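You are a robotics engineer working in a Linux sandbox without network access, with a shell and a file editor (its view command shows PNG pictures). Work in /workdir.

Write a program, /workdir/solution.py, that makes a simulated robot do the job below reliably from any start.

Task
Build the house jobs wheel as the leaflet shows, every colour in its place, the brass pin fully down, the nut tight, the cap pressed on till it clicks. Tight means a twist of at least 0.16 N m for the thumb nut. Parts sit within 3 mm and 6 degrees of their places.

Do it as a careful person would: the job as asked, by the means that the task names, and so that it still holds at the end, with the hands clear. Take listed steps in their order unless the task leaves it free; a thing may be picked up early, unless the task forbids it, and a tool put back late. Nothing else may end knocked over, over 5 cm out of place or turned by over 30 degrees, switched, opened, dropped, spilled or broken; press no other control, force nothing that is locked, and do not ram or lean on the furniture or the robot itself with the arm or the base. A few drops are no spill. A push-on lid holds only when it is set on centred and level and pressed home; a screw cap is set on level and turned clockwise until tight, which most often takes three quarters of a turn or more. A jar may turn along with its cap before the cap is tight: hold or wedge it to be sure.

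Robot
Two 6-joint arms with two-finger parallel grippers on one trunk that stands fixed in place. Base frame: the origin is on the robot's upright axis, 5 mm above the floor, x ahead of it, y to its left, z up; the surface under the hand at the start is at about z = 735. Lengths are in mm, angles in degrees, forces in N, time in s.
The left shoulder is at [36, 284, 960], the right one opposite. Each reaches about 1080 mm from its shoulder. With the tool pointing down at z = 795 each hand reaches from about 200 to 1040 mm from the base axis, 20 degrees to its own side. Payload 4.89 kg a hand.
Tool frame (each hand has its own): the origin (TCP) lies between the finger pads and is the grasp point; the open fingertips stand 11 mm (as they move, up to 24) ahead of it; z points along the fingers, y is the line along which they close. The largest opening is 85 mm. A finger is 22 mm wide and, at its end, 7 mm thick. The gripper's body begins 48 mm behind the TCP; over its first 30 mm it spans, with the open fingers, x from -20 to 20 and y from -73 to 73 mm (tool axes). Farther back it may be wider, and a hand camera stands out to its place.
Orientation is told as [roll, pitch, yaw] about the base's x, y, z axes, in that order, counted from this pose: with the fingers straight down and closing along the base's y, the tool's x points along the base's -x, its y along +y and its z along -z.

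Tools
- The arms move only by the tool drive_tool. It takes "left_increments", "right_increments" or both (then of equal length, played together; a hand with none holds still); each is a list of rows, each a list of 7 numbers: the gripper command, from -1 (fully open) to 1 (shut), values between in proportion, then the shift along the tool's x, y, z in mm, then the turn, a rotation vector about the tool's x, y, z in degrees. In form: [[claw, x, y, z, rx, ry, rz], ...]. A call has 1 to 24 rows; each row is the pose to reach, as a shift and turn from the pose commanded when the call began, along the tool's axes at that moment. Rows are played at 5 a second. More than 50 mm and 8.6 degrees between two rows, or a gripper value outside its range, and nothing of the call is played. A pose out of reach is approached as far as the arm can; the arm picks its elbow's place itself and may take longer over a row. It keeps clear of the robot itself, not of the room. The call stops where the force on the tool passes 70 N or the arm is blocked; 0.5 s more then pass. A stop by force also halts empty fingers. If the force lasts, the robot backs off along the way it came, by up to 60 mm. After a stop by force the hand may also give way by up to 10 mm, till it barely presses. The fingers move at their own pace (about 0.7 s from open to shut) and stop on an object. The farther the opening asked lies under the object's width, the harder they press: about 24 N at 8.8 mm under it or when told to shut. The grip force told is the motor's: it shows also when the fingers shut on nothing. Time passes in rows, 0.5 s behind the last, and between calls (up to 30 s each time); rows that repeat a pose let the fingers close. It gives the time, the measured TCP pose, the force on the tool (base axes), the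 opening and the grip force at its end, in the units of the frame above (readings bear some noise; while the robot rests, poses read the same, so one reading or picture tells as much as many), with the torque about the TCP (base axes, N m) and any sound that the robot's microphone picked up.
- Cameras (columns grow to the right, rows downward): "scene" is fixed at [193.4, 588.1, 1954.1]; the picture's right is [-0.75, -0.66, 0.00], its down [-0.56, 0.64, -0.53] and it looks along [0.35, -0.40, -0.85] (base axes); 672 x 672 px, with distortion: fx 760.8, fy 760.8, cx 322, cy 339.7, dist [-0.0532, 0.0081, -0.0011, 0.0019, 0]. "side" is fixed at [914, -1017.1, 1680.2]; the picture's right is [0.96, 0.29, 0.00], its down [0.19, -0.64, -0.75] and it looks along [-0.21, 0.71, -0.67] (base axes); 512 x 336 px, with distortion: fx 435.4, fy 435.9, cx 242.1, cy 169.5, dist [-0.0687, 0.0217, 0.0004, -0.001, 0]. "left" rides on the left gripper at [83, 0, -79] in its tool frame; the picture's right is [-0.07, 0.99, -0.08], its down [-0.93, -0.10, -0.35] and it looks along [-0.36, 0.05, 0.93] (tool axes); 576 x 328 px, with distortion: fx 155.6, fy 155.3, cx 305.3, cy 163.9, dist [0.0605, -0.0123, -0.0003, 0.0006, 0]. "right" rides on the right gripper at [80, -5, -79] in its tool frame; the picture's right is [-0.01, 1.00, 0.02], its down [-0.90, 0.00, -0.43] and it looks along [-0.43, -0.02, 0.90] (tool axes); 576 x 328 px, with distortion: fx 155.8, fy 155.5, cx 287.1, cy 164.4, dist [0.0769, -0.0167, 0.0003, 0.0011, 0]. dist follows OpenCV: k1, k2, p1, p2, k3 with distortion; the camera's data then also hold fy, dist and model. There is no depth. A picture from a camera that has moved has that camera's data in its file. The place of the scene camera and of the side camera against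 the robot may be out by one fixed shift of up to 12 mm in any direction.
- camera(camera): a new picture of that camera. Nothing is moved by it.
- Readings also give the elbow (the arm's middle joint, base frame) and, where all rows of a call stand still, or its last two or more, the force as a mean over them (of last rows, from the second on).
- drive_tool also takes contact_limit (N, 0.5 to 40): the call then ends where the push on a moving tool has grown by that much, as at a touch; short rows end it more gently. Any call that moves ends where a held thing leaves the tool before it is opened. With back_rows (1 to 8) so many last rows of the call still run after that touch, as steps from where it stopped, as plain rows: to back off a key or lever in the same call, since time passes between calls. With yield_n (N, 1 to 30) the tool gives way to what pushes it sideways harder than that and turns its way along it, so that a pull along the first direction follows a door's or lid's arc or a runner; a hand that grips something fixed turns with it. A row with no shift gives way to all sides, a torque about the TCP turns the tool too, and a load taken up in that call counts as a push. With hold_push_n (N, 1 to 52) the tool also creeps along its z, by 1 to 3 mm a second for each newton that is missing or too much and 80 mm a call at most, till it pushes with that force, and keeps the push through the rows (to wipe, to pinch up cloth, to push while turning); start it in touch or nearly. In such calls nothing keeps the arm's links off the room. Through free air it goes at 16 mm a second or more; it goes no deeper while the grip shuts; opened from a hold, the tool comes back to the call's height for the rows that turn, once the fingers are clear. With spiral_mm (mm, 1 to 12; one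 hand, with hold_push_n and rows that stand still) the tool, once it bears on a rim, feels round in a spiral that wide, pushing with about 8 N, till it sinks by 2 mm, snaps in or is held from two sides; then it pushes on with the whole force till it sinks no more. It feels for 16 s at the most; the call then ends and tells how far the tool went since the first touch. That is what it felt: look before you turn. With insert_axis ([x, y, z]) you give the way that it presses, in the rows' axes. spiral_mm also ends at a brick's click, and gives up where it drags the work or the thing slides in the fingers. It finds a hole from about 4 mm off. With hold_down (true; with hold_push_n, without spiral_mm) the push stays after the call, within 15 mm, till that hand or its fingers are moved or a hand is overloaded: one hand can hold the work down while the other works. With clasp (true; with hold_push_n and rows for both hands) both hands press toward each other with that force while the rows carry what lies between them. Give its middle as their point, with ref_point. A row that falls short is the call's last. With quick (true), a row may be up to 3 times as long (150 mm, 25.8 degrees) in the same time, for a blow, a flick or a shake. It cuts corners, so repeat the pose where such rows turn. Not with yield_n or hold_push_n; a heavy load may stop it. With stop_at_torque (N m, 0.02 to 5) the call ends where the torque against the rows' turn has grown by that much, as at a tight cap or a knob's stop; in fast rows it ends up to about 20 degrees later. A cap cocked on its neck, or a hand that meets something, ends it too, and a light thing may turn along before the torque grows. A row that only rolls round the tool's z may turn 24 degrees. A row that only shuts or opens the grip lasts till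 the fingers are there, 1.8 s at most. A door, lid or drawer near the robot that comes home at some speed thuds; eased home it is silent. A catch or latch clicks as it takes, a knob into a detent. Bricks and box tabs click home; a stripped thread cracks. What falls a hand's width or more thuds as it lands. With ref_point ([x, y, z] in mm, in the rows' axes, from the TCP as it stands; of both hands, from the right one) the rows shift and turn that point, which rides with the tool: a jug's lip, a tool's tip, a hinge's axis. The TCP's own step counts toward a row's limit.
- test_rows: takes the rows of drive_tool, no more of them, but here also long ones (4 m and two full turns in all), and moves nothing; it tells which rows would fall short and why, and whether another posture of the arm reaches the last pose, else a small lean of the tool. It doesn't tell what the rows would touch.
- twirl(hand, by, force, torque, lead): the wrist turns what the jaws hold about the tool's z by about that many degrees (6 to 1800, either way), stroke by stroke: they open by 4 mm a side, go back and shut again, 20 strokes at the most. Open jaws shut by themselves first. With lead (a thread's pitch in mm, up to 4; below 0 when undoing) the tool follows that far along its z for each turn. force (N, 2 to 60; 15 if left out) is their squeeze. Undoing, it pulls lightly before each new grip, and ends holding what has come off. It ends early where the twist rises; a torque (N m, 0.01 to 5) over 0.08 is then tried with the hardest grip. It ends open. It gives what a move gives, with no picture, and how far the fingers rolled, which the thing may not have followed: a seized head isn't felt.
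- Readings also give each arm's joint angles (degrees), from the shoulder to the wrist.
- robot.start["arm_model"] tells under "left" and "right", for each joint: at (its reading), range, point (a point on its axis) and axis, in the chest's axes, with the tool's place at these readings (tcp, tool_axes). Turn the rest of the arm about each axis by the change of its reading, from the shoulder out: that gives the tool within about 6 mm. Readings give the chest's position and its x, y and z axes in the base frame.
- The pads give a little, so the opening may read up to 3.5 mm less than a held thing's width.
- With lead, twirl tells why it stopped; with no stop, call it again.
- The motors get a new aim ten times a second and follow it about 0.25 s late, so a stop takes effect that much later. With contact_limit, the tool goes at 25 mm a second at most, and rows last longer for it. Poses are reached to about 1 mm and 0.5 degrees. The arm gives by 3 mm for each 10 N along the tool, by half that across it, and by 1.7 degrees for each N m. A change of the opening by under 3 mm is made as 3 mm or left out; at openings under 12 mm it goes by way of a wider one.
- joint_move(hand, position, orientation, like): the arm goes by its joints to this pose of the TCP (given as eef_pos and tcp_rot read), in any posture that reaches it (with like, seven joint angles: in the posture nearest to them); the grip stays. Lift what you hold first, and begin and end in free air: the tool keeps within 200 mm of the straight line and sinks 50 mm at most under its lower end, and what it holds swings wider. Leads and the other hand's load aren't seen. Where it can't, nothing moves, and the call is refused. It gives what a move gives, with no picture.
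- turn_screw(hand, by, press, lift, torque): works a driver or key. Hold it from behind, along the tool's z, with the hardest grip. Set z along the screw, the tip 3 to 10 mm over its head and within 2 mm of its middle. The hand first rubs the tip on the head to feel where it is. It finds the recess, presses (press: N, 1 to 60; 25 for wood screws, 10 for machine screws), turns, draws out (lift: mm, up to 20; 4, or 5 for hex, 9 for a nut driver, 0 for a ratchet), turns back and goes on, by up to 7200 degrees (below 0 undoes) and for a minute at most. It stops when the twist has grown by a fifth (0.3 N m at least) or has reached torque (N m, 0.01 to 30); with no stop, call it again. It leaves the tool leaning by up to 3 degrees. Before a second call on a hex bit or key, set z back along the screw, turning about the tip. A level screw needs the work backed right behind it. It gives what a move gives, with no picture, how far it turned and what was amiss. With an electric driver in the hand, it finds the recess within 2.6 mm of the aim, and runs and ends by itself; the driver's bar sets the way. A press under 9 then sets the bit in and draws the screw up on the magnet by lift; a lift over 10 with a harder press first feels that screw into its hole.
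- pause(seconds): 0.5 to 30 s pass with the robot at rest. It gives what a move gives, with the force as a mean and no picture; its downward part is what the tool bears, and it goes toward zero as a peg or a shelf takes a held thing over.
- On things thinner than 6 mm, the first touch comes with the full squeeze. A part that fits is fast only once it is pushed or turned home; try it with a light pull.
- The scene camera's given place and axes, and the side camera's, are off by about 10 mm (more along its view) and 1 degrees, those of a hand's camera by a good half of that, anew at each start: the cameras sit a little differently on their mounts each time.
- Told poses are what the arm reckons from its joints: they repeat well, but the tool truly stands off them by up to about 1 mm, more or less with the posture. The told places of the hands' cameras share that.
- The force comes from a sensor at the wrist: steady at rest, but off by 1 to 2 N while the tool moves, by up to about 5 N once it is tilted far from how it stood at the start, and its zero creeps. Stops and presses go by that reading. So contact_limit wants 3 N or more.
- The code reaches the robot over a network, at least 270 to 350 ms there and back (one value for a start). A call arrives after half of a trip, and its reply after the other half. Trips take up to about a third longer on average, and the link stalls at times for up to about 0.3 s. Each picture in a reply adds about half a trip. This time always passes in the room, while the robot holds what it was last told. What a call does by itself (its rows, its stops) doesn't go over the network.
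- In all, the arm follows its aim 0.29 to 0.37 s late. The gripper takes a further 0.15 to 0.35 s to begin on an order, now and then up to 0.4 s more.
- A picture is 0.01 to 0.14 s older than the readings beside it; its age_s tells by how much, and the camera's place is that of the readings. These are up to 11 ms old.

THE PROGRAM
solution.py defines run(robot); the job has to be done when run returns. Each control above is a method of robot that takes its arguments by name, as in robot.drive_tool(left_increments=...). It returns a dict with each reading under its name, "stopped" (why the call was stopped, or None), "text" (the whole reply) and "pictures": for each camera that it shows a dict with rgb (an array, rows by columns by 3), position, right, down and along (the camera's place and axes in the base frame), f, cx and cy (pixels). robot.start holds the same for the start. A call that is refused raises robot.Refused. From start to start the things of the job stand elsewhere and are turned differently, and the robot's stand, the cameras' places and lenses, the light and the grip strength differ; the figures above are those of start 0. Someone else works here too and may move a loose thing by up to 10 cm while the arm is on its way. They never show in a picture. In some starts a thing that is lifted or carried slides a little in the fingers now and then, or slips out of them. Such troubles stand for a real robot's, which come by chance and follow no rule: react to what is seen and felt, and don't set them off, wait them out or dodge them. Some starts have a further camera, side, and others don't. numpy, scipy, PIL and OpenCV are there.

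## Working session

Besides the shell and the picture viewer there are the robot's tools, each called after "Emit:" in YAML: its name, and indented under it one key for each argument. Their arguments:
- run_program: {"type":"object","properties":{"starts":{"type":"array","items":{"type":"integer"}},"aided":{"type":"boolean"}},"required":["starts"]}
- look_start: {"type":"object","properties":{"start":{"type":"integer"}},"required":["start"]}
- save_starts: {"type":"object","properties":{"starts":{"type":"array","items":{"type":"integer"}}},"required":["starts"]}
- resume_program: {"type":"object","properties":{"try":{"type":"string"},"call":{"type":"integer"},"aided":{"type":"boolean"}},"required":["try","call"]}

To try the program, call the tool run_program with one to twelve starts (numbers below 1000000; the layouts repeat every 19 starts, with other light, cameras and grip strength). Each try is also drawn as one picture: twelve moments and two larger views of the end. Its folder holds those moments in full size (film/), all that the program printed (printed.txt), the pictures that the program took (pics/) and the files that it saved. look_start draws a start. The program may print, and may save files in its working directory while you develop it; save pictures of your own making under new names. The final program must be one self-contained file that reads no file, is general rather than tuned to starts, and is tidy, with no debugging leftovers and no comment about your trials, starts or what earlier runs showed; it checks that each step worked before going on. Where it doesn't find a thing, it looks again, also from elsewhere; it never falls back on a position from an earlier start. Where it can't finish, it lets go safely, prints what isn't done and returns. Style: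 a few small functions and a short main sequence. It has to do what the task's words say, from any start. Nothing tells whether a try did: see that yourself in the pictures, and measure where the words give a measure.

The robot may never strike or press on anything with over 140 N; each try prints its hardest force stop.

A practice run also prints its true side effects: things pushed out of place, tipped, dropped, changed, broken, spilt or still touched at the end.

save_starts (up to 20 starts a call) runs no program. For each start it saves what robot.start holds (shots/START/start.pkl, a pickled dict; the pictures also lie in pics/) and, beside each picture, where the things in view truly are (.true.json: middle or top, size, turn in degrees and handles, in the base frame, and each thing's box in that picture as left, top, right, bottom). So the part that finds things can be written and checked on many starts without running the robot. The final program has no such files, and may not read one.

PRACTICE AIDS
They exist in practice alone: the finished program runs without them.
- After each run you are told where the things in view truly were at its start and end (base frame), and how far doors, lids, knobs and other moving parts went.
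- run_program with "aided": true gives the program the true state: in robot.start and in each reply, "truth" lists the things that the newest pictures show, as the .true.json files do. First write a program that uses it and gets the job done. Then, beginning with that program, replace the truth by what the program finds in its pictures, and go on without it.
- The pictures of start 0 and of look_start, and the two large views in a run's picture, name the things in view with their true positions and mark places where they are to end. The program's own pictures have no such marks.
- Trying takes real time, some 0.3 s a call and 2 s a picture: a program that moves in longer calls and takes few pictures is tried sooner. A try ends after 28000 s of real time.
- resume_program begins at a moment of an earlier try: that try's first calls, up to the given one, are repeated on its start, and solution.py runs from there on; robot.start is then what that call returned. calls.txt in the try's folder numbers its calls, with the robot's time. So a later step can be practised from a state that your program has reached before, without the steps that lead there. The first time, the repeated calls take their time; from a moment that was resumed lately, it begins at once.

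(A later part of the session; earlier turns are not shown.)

Emit:
run_program:
  starts: [21,22,23,5,25,27,28,29,11,31,14,34]
  aided: true

```text
start 21: the program ran to its end; ended at 142 s after 90 calls; force stops 0; side effects: none; picture: runs/008_start21/film.png
truly, at the start (base frame, mm): jobs board middle [685.0, -27.0, 779.0], turned -77.0 degrees; dishes plate middle [734.0, 252.0, 747.0], turned -84.0 degrees; bins plate middle [622.0, 220.0, 747.0], turned -92.0 degrees; hob plate middle [838.0, 328.0, 747.0], turned -97.0 degrees; alarms plate middle [449.0, 108.0, 747.0], turned -167.0 degrees; spacer middle [899.0, -393.0, 747.0], turned -82.0 degrees; rota wheel middle [772.0, -303.0, 753.0], turned -80.0 degrees; washer middle [682.0, -474.0, 745.0], turned -169.0 degrees; room peg middle [417.0, -285.0, 759.0], turned 11.0 degrees; room peg middle [415.0, -97.0, 759.0], turned 173.0 degrees; room peg middle [811.0, -412.0, 759.0], turned 17.0 degrees; room peg middle [767.0, -465.0, 759.0], turned 161.0 degrees; stop pin middle [644.0, -368.0, 761.0], turned -29.0 degrees; thumb nut middle [450.0, -153.0, 750.0], turned 129.0 degrees; end cap middle [633.0, -278.0, 750.0], turned -48.0 degrees; peg holder middle [529.0, -354.0, 751.0], turned -89.0 degrees
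truly, at the end (base frame, mm): jobs board middle [685.0, -27.0, 779.0], turned -77.0 degrees; dishes plate middle [734.0, 252.0, 747.0], turned -84.0 degrees; bins plate middle [622.0, 220.0, 747.0], turned -92.0 degrees; hob plate middle [838.0, 328.0, 747.0], turned -97.0 degrees; alarms plate middle [449.0, 108.0, 747.0], turned -167.0 degrees; spacer middle [899.0, -393.0, 747.0], turned -82.0 degrees; rota wheel middle [772.0, -303.0, 753.0], turned -80.0 degrees; washer middle [682.0, -474.0, 745.0], turned -169.0 degrees; room peg middle [417.0, -285.0, 759.0], turned 11.0 degrees; room peg middle [415.0, -97.0, 759.0], turned 173.0 degrees; room peg middle [811.0, -412.0, 759.0], turned 17.0 degrees; room peg middle [767.0, -465.0, 759.0], turned 161.0 degrees; stop pin middle [644.0, -368.0, 761.0], turned -29.0 degrees; thumb nut middle [450.0, -153.0, 750.0], turned 129.0 degrees; end cap middle [633.0, -278.0, 750.0], turned -48.0 degrees; jobs wheel leaflet middle [973.0, -41.0, 867.0], turned -90.0 degrees
[{'name': 'jobs wheel leaflet', 'centre': [973.0, -41.0, 867.0], 'size': [393.0, 180.0, 248.0], 'yaw': -90.0, 'tilt': 0, 'foot_top_z': [743.0, 991.0]}]
103 141.8

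start 22: the program ran to its end; ended at 147 s after 88 calls; force stops 0; side effects: none; picture: runs/008_start22/film.png
truly, at the start (base frame, mm): jobs board middle [690.0, 123.0, 767.0], turned -74.0 degrees; alarms plate middle [835.0, 411.0, 735.0], turned -97.0 degrees; bins plate middle [632.0, 398.0, 735.0], turned 77.0 degrees; hob plate middle [743.0, 392.0, 735.0], turned 93.0 degrees; dishes plate middle [481.0, 497.0, 735.0], turned -178.0 degrees; spacer middle [514.0, -135.0, 735.0], turned -180.0 degrees; rota wheel middle [790.0, -108.0, 741.0], turned -78.0 degrees; washer middle [911.0, -335.0, 733.0], turned 25.0 degrees; room peg middle [783.0, -270.0, 747.0], turned 171.0 degrees; room peg middle [552.0, -340.0, 747.0], turned 45.0 degrees; room peg middle [662.0, -67.0, 747.0], turned -106.0 degrees; room peg middle [835.0, -275.0, 747.0], turned -66.0 degrees; stop pin middle [949.0, -161.0, 749.0], turned 3.0 degrees; thumb nut middle [668.0, -380.0, 737.0], turned -15.0 degrees; end cap middle [1034.0, -201.0, 738.0], turned 43.0 degrees; peg holder middle [619.0, -211.0, 739.0], turned -82.0 degrees
truly, at the end (base frame, mm): jobs board middle [690.0, 123.0, 767.0], turned -74.0 degrees; alarms plate middle [835.0, 411.0, 735.0], turned -97.0 degrees; bins plate middle [632.0, 398.0, 735.0], turned 77.0 degrees; hob plate middle [743.0, 392.0, 735.0], turned 93.0 degrees; dishes plate middle [481.0, 497.0, 735.0], turned -178.0 degrees; spacer middle [514.0, -135.0, 735.0], turned -180.0 degrees; rota wheel middle [790.0, -108.0, 741.0], turned -78.0 degrees; washer middle [911.0, -335.0, 733.0], turned 25.0 degrees; room peg middle [783.0, -270.0, 747.0], turned 171.0 degrees; room peg middle [552.0, -340.0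, 747.0], turned 45.0 degrees; room peg middle [662.0, -67.0, 747.0], turned -106.0 degrees; room peg middle [835.0, -275.0, 747.0], turned -66.0 degrees; stop pin middle [949.0, -161.0, 749.0], turned 3.0 degrees; thumb nut middle [668.0, -380.0, 737.0], turned -15.0 degrees; end cap middle [1034.0, -201.0, 738.0], turned 43.0 degrees; jobs wheel leaflet middle [991.0, 124.0, 861.0], turned -88.0 degrees
[{'name': 'jobs wheel leaflet', 'centre': [991.0, 124.0, 861.0], 'size': [414.0, 190.0, 262.0], 'yaw': -88.0, 'tilt': 0, 'foot_top_z': [730.0, 992.0]}]
100 146.8

start 23: the program ran to its end; ended at 133 s after 89 calls; force stops 0; side effects: none; picture: runs/008_start23/film.png
truly, at the start (base frame, mm): jobs board middle [663.0, 57.0, 784.0], turned -104.0 degrees; alarms plate middle [752.0, 381.0, 752.0], turned 81.0 degrees; bins plate middle [906.0, 368.0, 752.0], turned 10.0 degrees; hob plate middle [504.0, 311.0, 752.0], turned -91.0 degrees; dishes plate middle [632.0, 353.0, 752.0], turned 75.0 degrees; spacer middle [748.0, -476.0, 752.0], turned 109.0 degrees; rota wheel middle [703.0, -197.0, 758.0], turned -95.0 degrees; washer middle [639.0, -303.0, 750.0], turned -176.0 degrees; room peg middle [452.0, -40.0, 764.0], turned 44.0 degrees; room peg middle [853.0, -355.0, 764.0], turned -174.0 degrees; room peg middle [432.0, -296.0, 764.0], turned 21.0 degrees; room peg middle [781.0, -318.0, 764.0], turned 106.0 degrees; stop pin middle [902.0, -330.0, 766.0], turned -127.0 degrees; thumb nut middle [989.0, -246.0, 755.0], turned -1.0 degrees; end cap middle [715.0, -318.0, 755.0], turned 125.0 degrees; peg holder middle [532.0, -222.0, 757.0], turned -102.0 degrees
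truly, at the end (base frame, mm): jobs board middle [663.0, 57.0, 784.0], turned -104.0 degrees; alarms plate middle [752.0, 381.0, 752.0], turned 81.0 degrees; bins plate middle [906.0, 368.0, 752.0], turned 10.0 degrees; hob plate middle [504.0, 311.0, 752.0], turned -91.0 degrees; dishes plate middle [632.0, 353.0, 752.0], turned 75.0 degrees; spacer middle [748.0, -476.0, 752.0], turned 109.0 degrees; rota wheel middle [703.0, -197.0, 758.0], turned -95.0 degrees; washer middle [639.0, -303.0, 750.0], turned -176.0 degrees; room peg middle [452.0, -40.0, 764.0], turned 44.0 degrees; room peg middle [853.0, -355.0, 764.0], turned -174.0 degrees; room peg middle [432.0, -296.0, 764.0], turned 21.0 degrees; room peg middle [781.0, -318.0, 764.0], turned 106.0 degrees; stop pin middle [902.0, -330.0, 766.0], turned -127.0 degrees; thumb nut middle [989.0, -246.0, 755.0], turned -1.0 degrees; end cap middle [715.0, -318.0, 755.0], turned 125.0 degrees; jobs wheel leaflet middle [979.0, 39.0, 886.0], turned -92.0 degrees
[{'name': 'jobs wheel leaflet', 'centre': [979.0, 39.0, 886.0], 'size': [437.0, 200.0, 276.0], 'yaw': -92.0, 'tilt': 0, 'foot_top_z': [748.0, 1024.0]}]
97 132.4

start 5: the program ran to its end; ended at 154 s after 90 calls; force stops 0; side effects: none; picture: runs/008_start5/film.png
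truly, at the start (base frame, mm): jobs board middle [655.0, 72.0, 772.0], turned -95.0 degrees; alarms plate middle [881.0, 325.0, 737.0], turned 6.0 degrees; bins plate middle [425.0, 413.0, 737.0], turned 53.0 degrees; hob plate middle [608.0, 355.0, 737.0], turned -86.0 degrees; dishes plate middle [693.0, 332.0, 737.0], turned -101.0 degrees; spacer middle [437.0, -363.0, 737.0], turned -22.0 degrees; rota wheel middle [739.0, -193.0, 744.0], turned -81.0 degrees; washer middle [690.0, -411.0, 735.0], turned 50.0 degrees; room peg middle [412.0, -184.0, 750.0], turned -46.0 degrees; room peg middle [726.0, -361.0, 750.0], turned -30.0 degrees; room peg middle [501.0, -296.0, 750.0], turned -102.0 degrees; room peg middle [608.0, -181.0, 750.0], turned 170.0 degrees; stop pin middle [530.0, -225.0, 752.0], turned -91.0 degrees; thumb nut middle [658.0, -309.0, 740.0], turned 75.0 degrees; end cap middle [935.0, -218.0, 740.0], turned 28.0 degrees; peg holder middle [562.0, -235.0, 742.0], turned -91.0 degrees
truly, at the end (base frame, mm): jobs board middle [655.0, 72.0, 772.0], turned -95.0 degrees; alarms plate middle [881.0, 325.0, 737.0], turned 6.0 degrees; bins plate middle [425.0, 413.0, 737.0], turned 53.0 degrees; hob plate middle [608.0, 355.0, 737.0], turned -86.0 degrees; dishes plate middle [693.0, 332.0, 737.0], turned -101.0 degrees; spacer middle [437.0, -363.0, 737.0], turned -22.0 degrees; rota wheel middle [739.0, -193.0, 744.0], turned -81.0 degrees; washer middle [690.0, -411.0, 735.0], turned 50.0 degrees; room peg middle [412.0, -184.0, 750.0], turned -46.0 degrees; room peg middle [726.0, -361.0, 750.0], turned -30.0 degrees; room peg middle [501.0, -296.0, 750.0], turned -102.0 degrees; room peg middle [608.0, -181.0, 750.0], turned 170.0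 degrees; stop pin middle [530.0, -225.0, 752.0], turned -91.0 degrees; thumb nut middle [658.0, -309.0, 740.0], turned 75.0 degrees; end cap middle [935.0, -218.0, 740.0], turned 28.0 degrees; jobs wheel leaflet middle [954.0, 51.0, 865.0], turned -91.0 degrees
[{'name': 'jobs wheel leaflet', 'centre': [954.0, 51.0, 865.0], 'size': [420.0, 193.0, 265.0], 'yaw': -91.0, 'tilt': 0, 'foot_top_z': [732.0, 998.0]}]
103 153.3

start 25: the program ran to its end; ended at 139 s after 89 calls; force stops 0; side effects: none; picture: runs/008_start25/film.png
truly, at the start (base frame, mm): jobs board middle [657.0, -5.0, 773.0], turned -103.0 degrees; alarms plate middle [906.0, 279.0, 743.0], turned 135.0 degrees; bins plate middle [456.0, 271.0, 743.0], turned -73.0 degrees; hob plate middle [707.0, 281.0, 743.0], turned 103.0 degrees; dishes plate middle [547.0, 290.0, 743.0], turned 115.0 degrees; spacer middle [366.0, -208.0, 743.0], turned -41.0 degrees; rota wheel middle [754.0, -312.0, 749.0], turned 178.0 degrees; washer middle [462.0, -335.0, 741.0], turned 173.0 degrees; room peg middle [510.0, -217.0, 754.0], turned 144.0 degrees; room peg middle [654.0, -455.0, 754.0], turned -176.0 degrees; room peg middle [907.0, -318.0, 754.0], turned -174.0 degrees; room peg middle [449.0, 123.0, 754.0], turned 32.0 degrees; stop pin middle [614.0, -198.0, 756.0], turned 92.0 degrees; thumb nut middle [894.0, -429.0, 745.0], turned 101.0 degrees; end cap middle [414.0, -275.0, 745.0], turned 27.0 degrees; peg holder middle [599.0, -355.0, 747.0], turned -109.0 degrees
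truly, at the end (base frame, mm): jobs board middle [657.0, -5.0, 773.0], turned -103.0 degrees; alarms plate middle [906.0, 279.0, 743.0], turned 135.0 degrees; bins plate middle [456.0, 271.0, 743.0], turned -73.0 degrees; hob plate middle [707.0, 281.0, 743.0], turned 103.0 degrees; dishes plate middle [547.0, 290.0, 743.0], turned 115.0 degrees; spacer middle [366.0, -208.0, 743.0], turned -41.0 degrees; rota wheel middle [754.0, -312.0, 749.0], turned 178.0 degrees; washer middle [462.0, -335.0, 741.0], turned 173.0 degrees; room peg middle [510.0, -217.0, 754.0], turned 144.0 degrees; room peg middle [654.0, -455.0, 754.0], turned -176.0 degrees; room peg middle [907.0, -318.0, 754.0], turned -174.0 degrees; room peg middle [449.0, 123.0, 754.0], turned 32.0 degrees; stop pin middle [614.0, -198.0, 756.0], turned 92.0 degrees; thumb nut middle [894.0, -429.0, 745.0], turned 101.0 degrees; end cap middle [414.0, -275.0, 745.0], turned 27.0 degrees; jobs wheel leaflet middle [950.0, -19.0, 863.0], turned -88.0 degrees
[{'name': 'jobs wheel leaflet', 'centre': [950.0, -19.0, 863.0], 'size': [396.0, 182.0, 250.0], 'yaw': -88.0, 'tilt': 0, 'foot_top_z': [738.0, 989.0]}]
97 138.4

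start 27: the program ran to its end; ended at 146 s after 91 calls; force stops 0; side effects: none; picture: runs/008_start27/film.png
truly, at the start (base frame, mm): jobs board middle [807.0, 54.0, 779.0], turned -90.0 degrees; alarms plate middle [992.0, 337.0, 747.0], turned -91.0 degrees; bins plate middle [899.0, 279.0, 747.0], turned -76.0 degrees; hob plate middle [742.0, 348.0, 747.0], turned -66.0 degrees; dishes plate middle [588.0, 300.0, 747.0], turned 22.0 degrees; spacer middle [1032.0, -382.0, 747.0], turned -100.0 degrees; rota wheel middle [878.0, -231.0, 753.0], turned -83.0 degrees; washer middle [858.0, -435.0, 745.0], turned -50.0 degrees; room peg middle [714.0, -395.0, 759.0], turned -143.0 degrees; room peg middle [656.0, -357.0, 759.0], turned 23.0 degrees; room peg middle [795.0, -128.0, 759.0], turned -90.0 degrees; room peg middle [586.0, 112.0, 759.0], turned -50.0 degrees; stop pin middle [939.0, -378.0, 761.0], turned 176.0 degrees; thumb nut middle [817.0, -348.0, 750.0], turned 113.0 degrees; end cap middle [787.0, -457.0, 750.0], turned -143.0 degrees; peg holder middle [714.0, -241.0, 752.0], turned -90.0 degrees
truly, at the end (base frame, mm): jobs board middle [807.0, 54.0, 779.0], turned -90.0 degrees; alarms plate middle [992.0, 337.0, 747.0], turned -91.0 degrees; bins plate middle [899.0, 279.0, 747.0], turned -76.0 degrees; hob plate middle [742.0, 348.0, 747.0], turned -66.0 degrees; dishes plate middle [588.0, 300.0, 747.0], turned 22.0 degrees; spacer middle [1032.0, -382.0, 747.0], turned -100.0 degrees; rota wheel middle [878.0, -231.0, 753.0], turned -83.0 degrees; washer middle [858.0, -435.0, 745.0], turned -50.0 degrees; room peg middle [714.0, -395.0, 759.0], turned -143.0 degrees; room peg middle [656.0,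 -357.0, 759.0], turned 23.0 degrees; room peg middle [795.0, -128.0, 759.0], turned -90.0 degrees; room peg middle [586.0, 112.0, 759.0], turned -50.0 degrees; thumb nut middle [817.0, -348.0, 750.0], turned 113.0 degrees; end cap middle [787.0, -457.0, 750.0], turned -143.0 degrees; jobs wheel leaflet middle [1132.0, 36.0, 878.0], turned -92.0 degrees; peg holder middle [714.0, -241.0, 752.0], turned -90.0 degrees
[{'name': 'jobs wheel leaflet', 'centre': [1132.0, 36.0, 878.0], 'size': [429.0, 197.0, 271.0], 'yaw': -92.0, 'tilt': 0, 'foot_top_z': [743.0, 1014.0]}]
100 145.6

start 28: the program ran to its end; ended at 122 s after 85 calls; force stops 0; side effects: none; picture: runs/008_start28/film.png
truly, at the start (base frame, mm): jobs board middle [646.0, -90.0, 770.0], turned -103.0 degrees; dishes plate middle [391.0, 108.0, 736.0], turned 7.0 degrees; bins plate middle [864.0, 203.0, 736.0], turned -73.0 degrees; hob plate middle [775.0, 156.0, 736.0], turned -106.0 degrees; alarms plate middle [633.0, 189.0, 736.0], turned -101.0 degrees; spacer middle [509.0, -563.0, 736.0], turned 4.0 degrees; rota wheel middle [696.0, -349.0, 743.0], turned -81.0 degrees; washer middle [846.0, -458.0, 734.0], turned 127.0 degrees; room peg middle [823.0, -544.0, 749.0], turned 25.0 degrees; room peg middle [543.0, -548.0, 749.0], turned -108.0 degrees; room peg middle [661.0, -540.0, 749.0], turned 56.0 degrees; room peg middle [451.0, -276.0, 749.0], turned -67.0 degrees; stop pin middle [866.0, -400.0, 751.0], turned 23.0 degrees; thumb nut middle [719.0, -547.0, 739.0], turned -126.0 degrees; end cap middle [691.0, -519.0, 739.0], turned -24.0 degrees; peg holder middle [569.0, -410.0, 741.0], turned -76.0 degrees
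truly, at the end (base frame, mm): jobs board middle [646.0, -90.0, 770.0], turned -103.0 degrees; dishes plate middle [391.0, 108.0, 736.0], turned 7.0 degrees; bins plate middle [864.0, 203.0, 736.0], turned -73.0 degrees; hob plate middle [775.0, 156.0, 736.0], turned -106.0 degrees; alarms plate middle [633.0, 189.0, 736.0], turned -101.0 degrees; spacer middle [509.0, -563.0, 736.0], turned 4.0 degrees; rota wheel middle [696.0, -349.0, 743.0], turned -81.0 degrees; washer middle [846.0, -458.0, 734.0], turned 127.0 degrees; room peg middle [823.0, -544.0, 749.0], turned 25.0 degrees; room peg middle [543.0, -548.0, 749.0], turned -108.0 degrees; room peg middle [661.0, -540.0, 749.0], turned 56.0 degrees; room peg middle [451.0, -276.0, 749.0], turned -67.0 degrees; stop pin middle [866.0, -400.0, 751.0], turned 23.0 degrees; thumb nut middle [719.0, -547.0, 739.0], turned -126.0 degrees; end cap middle [691.0, -519.0, 739.0], turned -24.0 degrees; jobs wheel leaflet middle [992.0, -107.0, 872.0], turned -95.0 degrees
[{'name': 'jobs wheel leaflet', 'centre': [992.0, -107.0, 872.0], 'size': [443.0, 203.0, 280.0], 'yaw': -95.0, 'tilt': 0, 'foot_top_z': [732.0, 1011.0]}]
85 121.8

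start 29: the program ran to its end; ended at 151 s after 92 calls; force stops 0; side effects: none; picture: runs/008_start29/film.png
truly, at the start (base frame, mm): jobs board middle [809.0, 93.0, 774.0], turned -92.0 degrees; alarms plate middle [870.0, 339.0, 740.0], turned -95.0 degrees; bins plate middle [781.0, 335.0, 740.0], turned -80.0 degrees; hob plate middle [605.0, 328.0, 740.0], turned -22.0 degrees; dishes plate middle [956.0, 361.0, 740.0], turned -97.0 degrees; spacer middle [655.0, -230.0, 740.0], turned -179.0 degrees; rota wheel middle [864.0, -221.0, 747.0], turned -76.0 degrees; washer middle [805.0, -450.0, 738.0], turned 154.0 degrees; room peg middle [562.0, -119.0, 753.0], turned -61.0 degrees; room peg middle [613.0, -33.0, 753.0], turned 66.0 degrees; room peg middle [808.0, -397.0, 753.0], turned 47.0 degrees; room peg middle [676.0, -374.0, 753.0], turned 26.0 degrees; stop pin middle [886.0, -357.0, 755.0], turned -71.0 degrees; thumb nut middle [1010.0, -383.0, 743.0], turned 127.0 degrees; end cap middle [957.0, -333.0, 744.0], turned 3.0 degrees; peg holder middle [727.0, -222.0, 758.0], turned -62.0 degrees
truly, at the end (base frame, mm): jobs board middle [809.0, 93.0, 774.0], turned -92.0 degrees; alarms plate middle [870.0, 339.0, 740.0], turned -95.0 degrees; bins plate middle [781.0, 335.0, 740.0], turned -80.0 degrees; hob plate middle [605.0, 328.0, 740.0], turned -22.0 degrees; dishes plate middle [956.0, 361.0, 740.0], turned -97.0 degrees; spacer middle [655.0, -230.0, 740.0], turned -179.0 degrees; rota wheel middle [864.0, -221.0, 747.0], turned -76.0 degrees; washer middle [805.0, -450.0, 738.0], turned 154.0 degrees; room peg middle [562.0, -119.0, 753.0], turned -61.0 degrees; room peg middle [613.0, -33.0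, 753.0], turned 66.0 degrees; room peg middle [808.0, -397.0, 753.0], turned 47.0 degrees; room peg middle [676.0, -374.0, 753.0], turned 26.0 degrees; stop pin middle [886.0, -357.0, 755.0], turned -71.0 degrees; thumb nut middle [1010.0, -383.0, 743.0], turned 127.0 degrees; end cap middle [957.0, -333.0, 744.0], turned 3.0 degrees; jobs wheel leaflet middle [1113.0, 62.0, 873.0], turned -87.0 degrees
SHORT right [ 926. -333.  821.] [686.   3.] 2.3 None
[{'name': 'jobs wheel leaflet', 'centre': [1113.0, 62.0, 873.0], 'size': [434.0, 199.0, 274.0], 'yaw': -87.0, 'tilt': 0, 'foot_top_z': [736.0, 1010.0]}]
SHORT right [1039.  -93.  858.] [790.  -7.] 2.4 None
99 150.2

start 11: the program ran to its end; ended at 140 s after 89 calls; force stops 0; side effects: none; picture: runs/008_start11/film.png
truly, at the start (base frame, mm): jobs board middle [690.0, 27.0, 782.0], turned -107.0 degrees; alarms plate middle [865.0, 273.0, 747.0], turned -90.0 degrees; bins plate middle [757.0, 307.0, 747.0], turned 89.0 degrees; hob plate middle [508.0, 297.0, 747.0], turned 124.0 degrees; dishes plate middle [665.0, 298.0, 747.0], turned 83.0 degrees; spacer middle [916.0, -356.0, 747.0], turned -141.0 degrees; rota wheel middle [741.0, -271.0, 754.0], turned -57.0 degrees; washer middle [660.0, -423.0, 745.0], turned -178.0 degrees; room peg middle [792.0, -391.0, 760.0], turned -145.0 degrees; room peg middle [486.0, -150.0, 760.0], turned 159.0 degrees; room peg middle [495.0, -292.0, 760.0], turned 48.0 degrees; room peg middle [617.0, -157.0, 760.0], turned 71.0 degrees; stop pin middle [668.0, -427.0, 768.0], turned -145.0 degrees; thumb nut middle [504.0, -456.0, 750.0], turned -139.0 degrees; end cap middle [946.0, -303.0, 750.0], turned 52.0 degrees; peg holder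 middle [588.0, -328.0, 766.0], turned -96.0 degrees
truly, at the end (base frame, mm): jobs board middle [690.0, 27.0, 782.0], turned -107.0 degrees; alarms plate middle [865.0, 273.0, 747.0], turned -90.0 degrees; bins plate middle [757.0, 307.0, 747.0], turned 89.0 degrees; hob plate middle [508.0, 297.0, 747.0], turned 124.0 degrees; dishes plate middle [665.0, 298.0, 747.0], turned 83.0 degrees; spacer middle [916.0, -356.0, 747.0], turned -141.0 degrees; rota wheel middle [741.0, -271.0, 754.0], turned -57.0 degrees; washer middle [660.0, -423.0, 745.0], turned -178.0 degrees; room peg middle [792.0, -391.0, 760.0], turned -145.0 degrees; room peg middle [486.0, -150.0, 760.0], turned 159.0 degrees; room peg middle [495.0, -292.0, 760.0], turned 48.0 degrees; room peg middle [617.0, -157.0, 760.0], turned 71.0 degrees; stop pin middle [668.0, -427.0, 768.0], turned -145.0 degrees; thumb nut middle [504.0, -456.0, 750.0], turned -139.0 degrees; end cap middle [946.0, -303.0, 750.0], turned 52.0 degrees; jobs wheel leaflet middle [991.0, -9.0, 881.0], turned -94.0 degrees
[{'name': 'jobs wheel leaflet', 'centre': [991.0, -9.0, 881.0], 'size': [438.0, 201.0, 277.0], 'yaw': -94.0, 'tilt': 0, 'foot_top_z': [742.0, 1019.0]}]
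94 139.5

start 31: the program ran to its end; ended at 134 s after 89 calls; force stops 0; side effects: none; picture: runs/008_start31/film.png
truly, at the start (base frame, mm): jobs board middle [662.0, 106.0, 768.0], turned -111.0 degrees; dishes plate middle [892.0, 454.0, 735.0], turned -132.0 degrees; bins plate middle [511.0, 403.0, 735.0], turned 8.0 degrees; hob plate middle [777.0, 378.0, 735.0], turned -106.0 degrees; alarms plate middle [679.0, 345.0, 735.0], turned -107.0 degrees; spacer middle [911.0, -252.0, 735.0], turned 113.0 degrees; rota wheel middle [725.0, -213.0, 742.0], turned -90.0 degrees; washer middle [461.0, -150.0, 734.0], turned -104.0 degrees; room peg middle [585.0, -407.0, 748.0], turned -179.0 degrees; room peg middle [712.0, -395.0, 748.0], turned -130.0 degrees; room peg middle [417.0, -167.0, 748.0], turned 106.0 degrees; room peg middle [434.0, -123.0, 748.0], turned 11.0 degrees; stop pin middle [588.0, -347.0, 750.0], turned -55.0 degrees; thumb nut middle [871.0, -305.0, 738.0], turned -116.0 degrees; end cap middle [757.0, -349.0, 738.0], turned 158.0 degrees; peg holder middle [528.0, -162.0, 740.0], turned -83.0 degrees
truly, at the end (base frame, mm): jobs board middle [662.0, 106.0, 768.0], turned -111.0 degrees; dishes plate middle [892.0, 454.0, 735.0], turned -132.0 degrees; bins plate middle [511.0, 403.0, 735.0], turned 8.0 degrees; hob plate middle [777.0, 378.0, 735.0], turned -106.0 degrees; alarms plate middle [679.0, 345.0, 735.0], turned -107.0 degrees; spacer middle [911.0, -252.0, 735.0], turned 113.0 degrees; rota wheel middle [725.0, -213.0, 742.0], turned -90.0 degrees; washer middle [461.0, -150.0, 734.0], turned -104.0 degrees; room peg middle [585.0, -407.0, 748.0], turned -179.0 degrees; room peg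 middle [712.0, -395.0, 748.0], turned -130.0 degrees; room peg middle [417.0, -167.0, 748.0], turned 106.0 degrees; room peg middle [434.0, -123.0, 748.0], turned 11.0 degrees; stop pin middle [588.0, -347.0, 750.0], turned -55.0 degrees; thumb nut middle [871.0, -305.0, 738.0], turned -116.0 degrees; end cap middle [757.0, -349.0, 738.0], turned 158.0 degrees; jobs wheel leaflet middle [980.0, 67.0, 873.0], turned -96.0 degrees
[{'name': 'jobs wheel leaflet', 'centre': [980.0, 67.0, 873.0], 'size': [449.0, 206.0, 284.0], 'yaw': -96.0, 'tilt': 0, 'foot_top_z': [731.0, 1015.0]}]
96 133.5

start 14: the program ran to its end; ended at 141 s after 89 calls; force stops 0; side effects: none; picture: runs/008_start14/film.png
truly, at the start (base frame, mm): jobs board middle [638.0, 42.0, 773.0], turned -86.0 degrees; alarms plate middle [351.0, 267.0, 738.0], turned 84.0 degrees; bins plate middle [791.0, 326.0, 738.0], turned -91.0 degrees; hob plate middle [697.0, 322.0, 738.0], turned 85.0 degrees; dishes plate middle [534.0, 292.0, 738.0], turned 84.0 degrees; spacer middle [389.0, -229.0, 738.0], turned 7.0 degrees; rota wheel middle [721.0, -230.0, 745.0], turned 2.0 degrees; washer middle [824.0, -344.0, 735.0], turned 91.0 degrees; room peg middle [643.0, -426.0, 751.0], turned -107.0 degrees; room peg middle [436.0, -178.0, 751.0], turned 88.0 degrees; room peg middle [724.0, -382.0, 751.0], turned 62.0 degrees; room peg middle [477.0, -395.0, 751.0], turned 144.0 degrees; stop pin middle [810.0, -472.0, 753.0], turned -133.0 degrees; thumb nut middle [480.0, -223.0, 740.0], turned -5.0 degrees; end cap middle [875.0, -248.0, 741.0], turned -95.0 degrees; peg holder middle [575.0, -254.0, 742.0], turned 86.0 degrees
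truly, at the end (base frame, mm): jobs board middle [638.0, 42.0, 773.0], turned -86.0 degrees; alarms plate middle [351.0, 267.0, 738.0], turned 84.0 degrees; bins plate middle [791.0, 326.0, 738.0], turned -91.0 degrees; hob plate middle [697.0, 322.0, 738.0], turned 85.0 degrees; dishes plate middle [534.0, 292.0, 738.0], turned 84.0 degrees; spacer middle [389.0, -229.0, 738.0], turned 7.0 degrees; rota wheel middle [721.0, -230.0, 745.0], turned 2.0 degrees; washer middle [824.0, -344.0, 735.0], turned 91.0 degrees; room peg middle [643.0, -426.0, 751.0], turned -107.0 degrees; room peg middle [436.0, -178.0, 751.0], turned 88.0 degrees; room peg middle [724.0, -382.0, 751.0], turned 62.0 degrees; room peg middle [477.0, -395.0, 751.0], turned 144.0 degrees; stop pin middle [810.0, -472.0, 753.0], turned -133.0 degrees; thumb nut middle [480.0, -223.0, 740.0], turned -5.0 degrees; end cap middle [875.0, -248.0, 741.0], turned -95.0 degrees; jobs wheel leaflet middle [957.0, 40.0, 869.0], turned -87.0 degrees
[{'name': 'jobs wheel leaflet', 'centre': [957.0, 40.0, 869.0], 'size': [432.0, 198.0, 273.0], 'yaw': -87.0, 'tilt': 0, 'foot_top_z': [733.0, 1006.0]}]
93 140.5

start 34: the program ran to its end; ended at 121 s after 81 calls; force stops 0; side effects: none; picture: runs/008_start34/film.png
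truly, at the start (base frame, mm): jobs board middle [561.0, -2.0, 777.0], turned -87.0 degrees; alarms plate middle [474.0, 236.0, 743.0], turned -166.0 degrees; bins plate middle [781.0, 212.0, 743.0], turned 94.0 degrees; hob plate middle [668.0, 239.0, 743.0], turned 69.0 degrees; dishes plate middle [923.0, 316.0, 743.0], turned 106.0 degrees; spacer middle [760.0, -524.0, 743.0], turned 145.0 degrees; rota wheel middle [765.0, -320.0, 750.0], turned -72.0 degrees; washer middle [952.0, -364.0, 741.0], turned -41.0 degrees; room peg middle [770.0, -455.0, 756.0], turned -1.0 degrees; room peg middle [493.0, -341.0, 756.0], turned 0.0 degrees; room peg middle [835.0, -22.0, 756.0], turned -74.0 degrees; room peg middle [624.0, -204.0, 749.0], turned 142.0 degrees; stop pin middle [505.0, -297.0, 758.0], turned 139.0 degrees; thumb nut middle [887.0, -492.0, 745.0], turned -45.0 degrees; end cap middle [757.0, -107.0, 746.0], turned 95.0 degrees; peg holder middle [587.0, -347.0, 748.0], turned -79.0 degrees
truly, at the end (base frame, mm): jobs board middle [561.0, -2.0, 777.0], turned -87.0 degrees; alarms plate middle [474.0, 236.0, 743.0], turned -166.0 degrees; bins plate middle [781.0, 212.0, 743.0], turned 94.0 degrees; hob plate middle [668.0, 239.0, 743.0], turned 69.0 degrees; dishes plate middle [923.0, 316.0, 743.0], turned 106.0 degrees; spacer middle [760.0, -524.0, 743.0], turned 145.0 degrees; rota wheel middle [765.0, -320.0, 750.0], turned -72.0 degrees; washer middle [952.0, -364.0, 741.0], turned -41.0 degrees; room peg middle [770.0, -455.0, 756.0], turned -1.0 degrees; room peg middle [493.0, -341.0, 756.0], turned 0.0 degrees; room peg middle [835.0, -22.0, 756.0], turned -74.0 degrees; room peg middle [624.0, -204.0, 749.0], turned 142.0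 degrees; stop pin middle [505.0, -297.0, 758.0], turned 139.0 degrees; thumb nut middle [887.0, -492.0, 745.0], turned -45.0 degrees; end cap middle [757.0, -107.0, 746.0], turned 95.0 degrees; jobs wheel leaflet middle [1005.0, -70.0, 881.0], turned -92.0 degrees
[{'name': 'jobs wheel leaflet', 'centre': [1005.0, -70.0, 881.0], 'size': [453.0, 208.0, 286.0], 'yaw': -92.0, 'tilt': 0, 'foot_top_z': [738.0, 1025.0]}]
88 120.6
```

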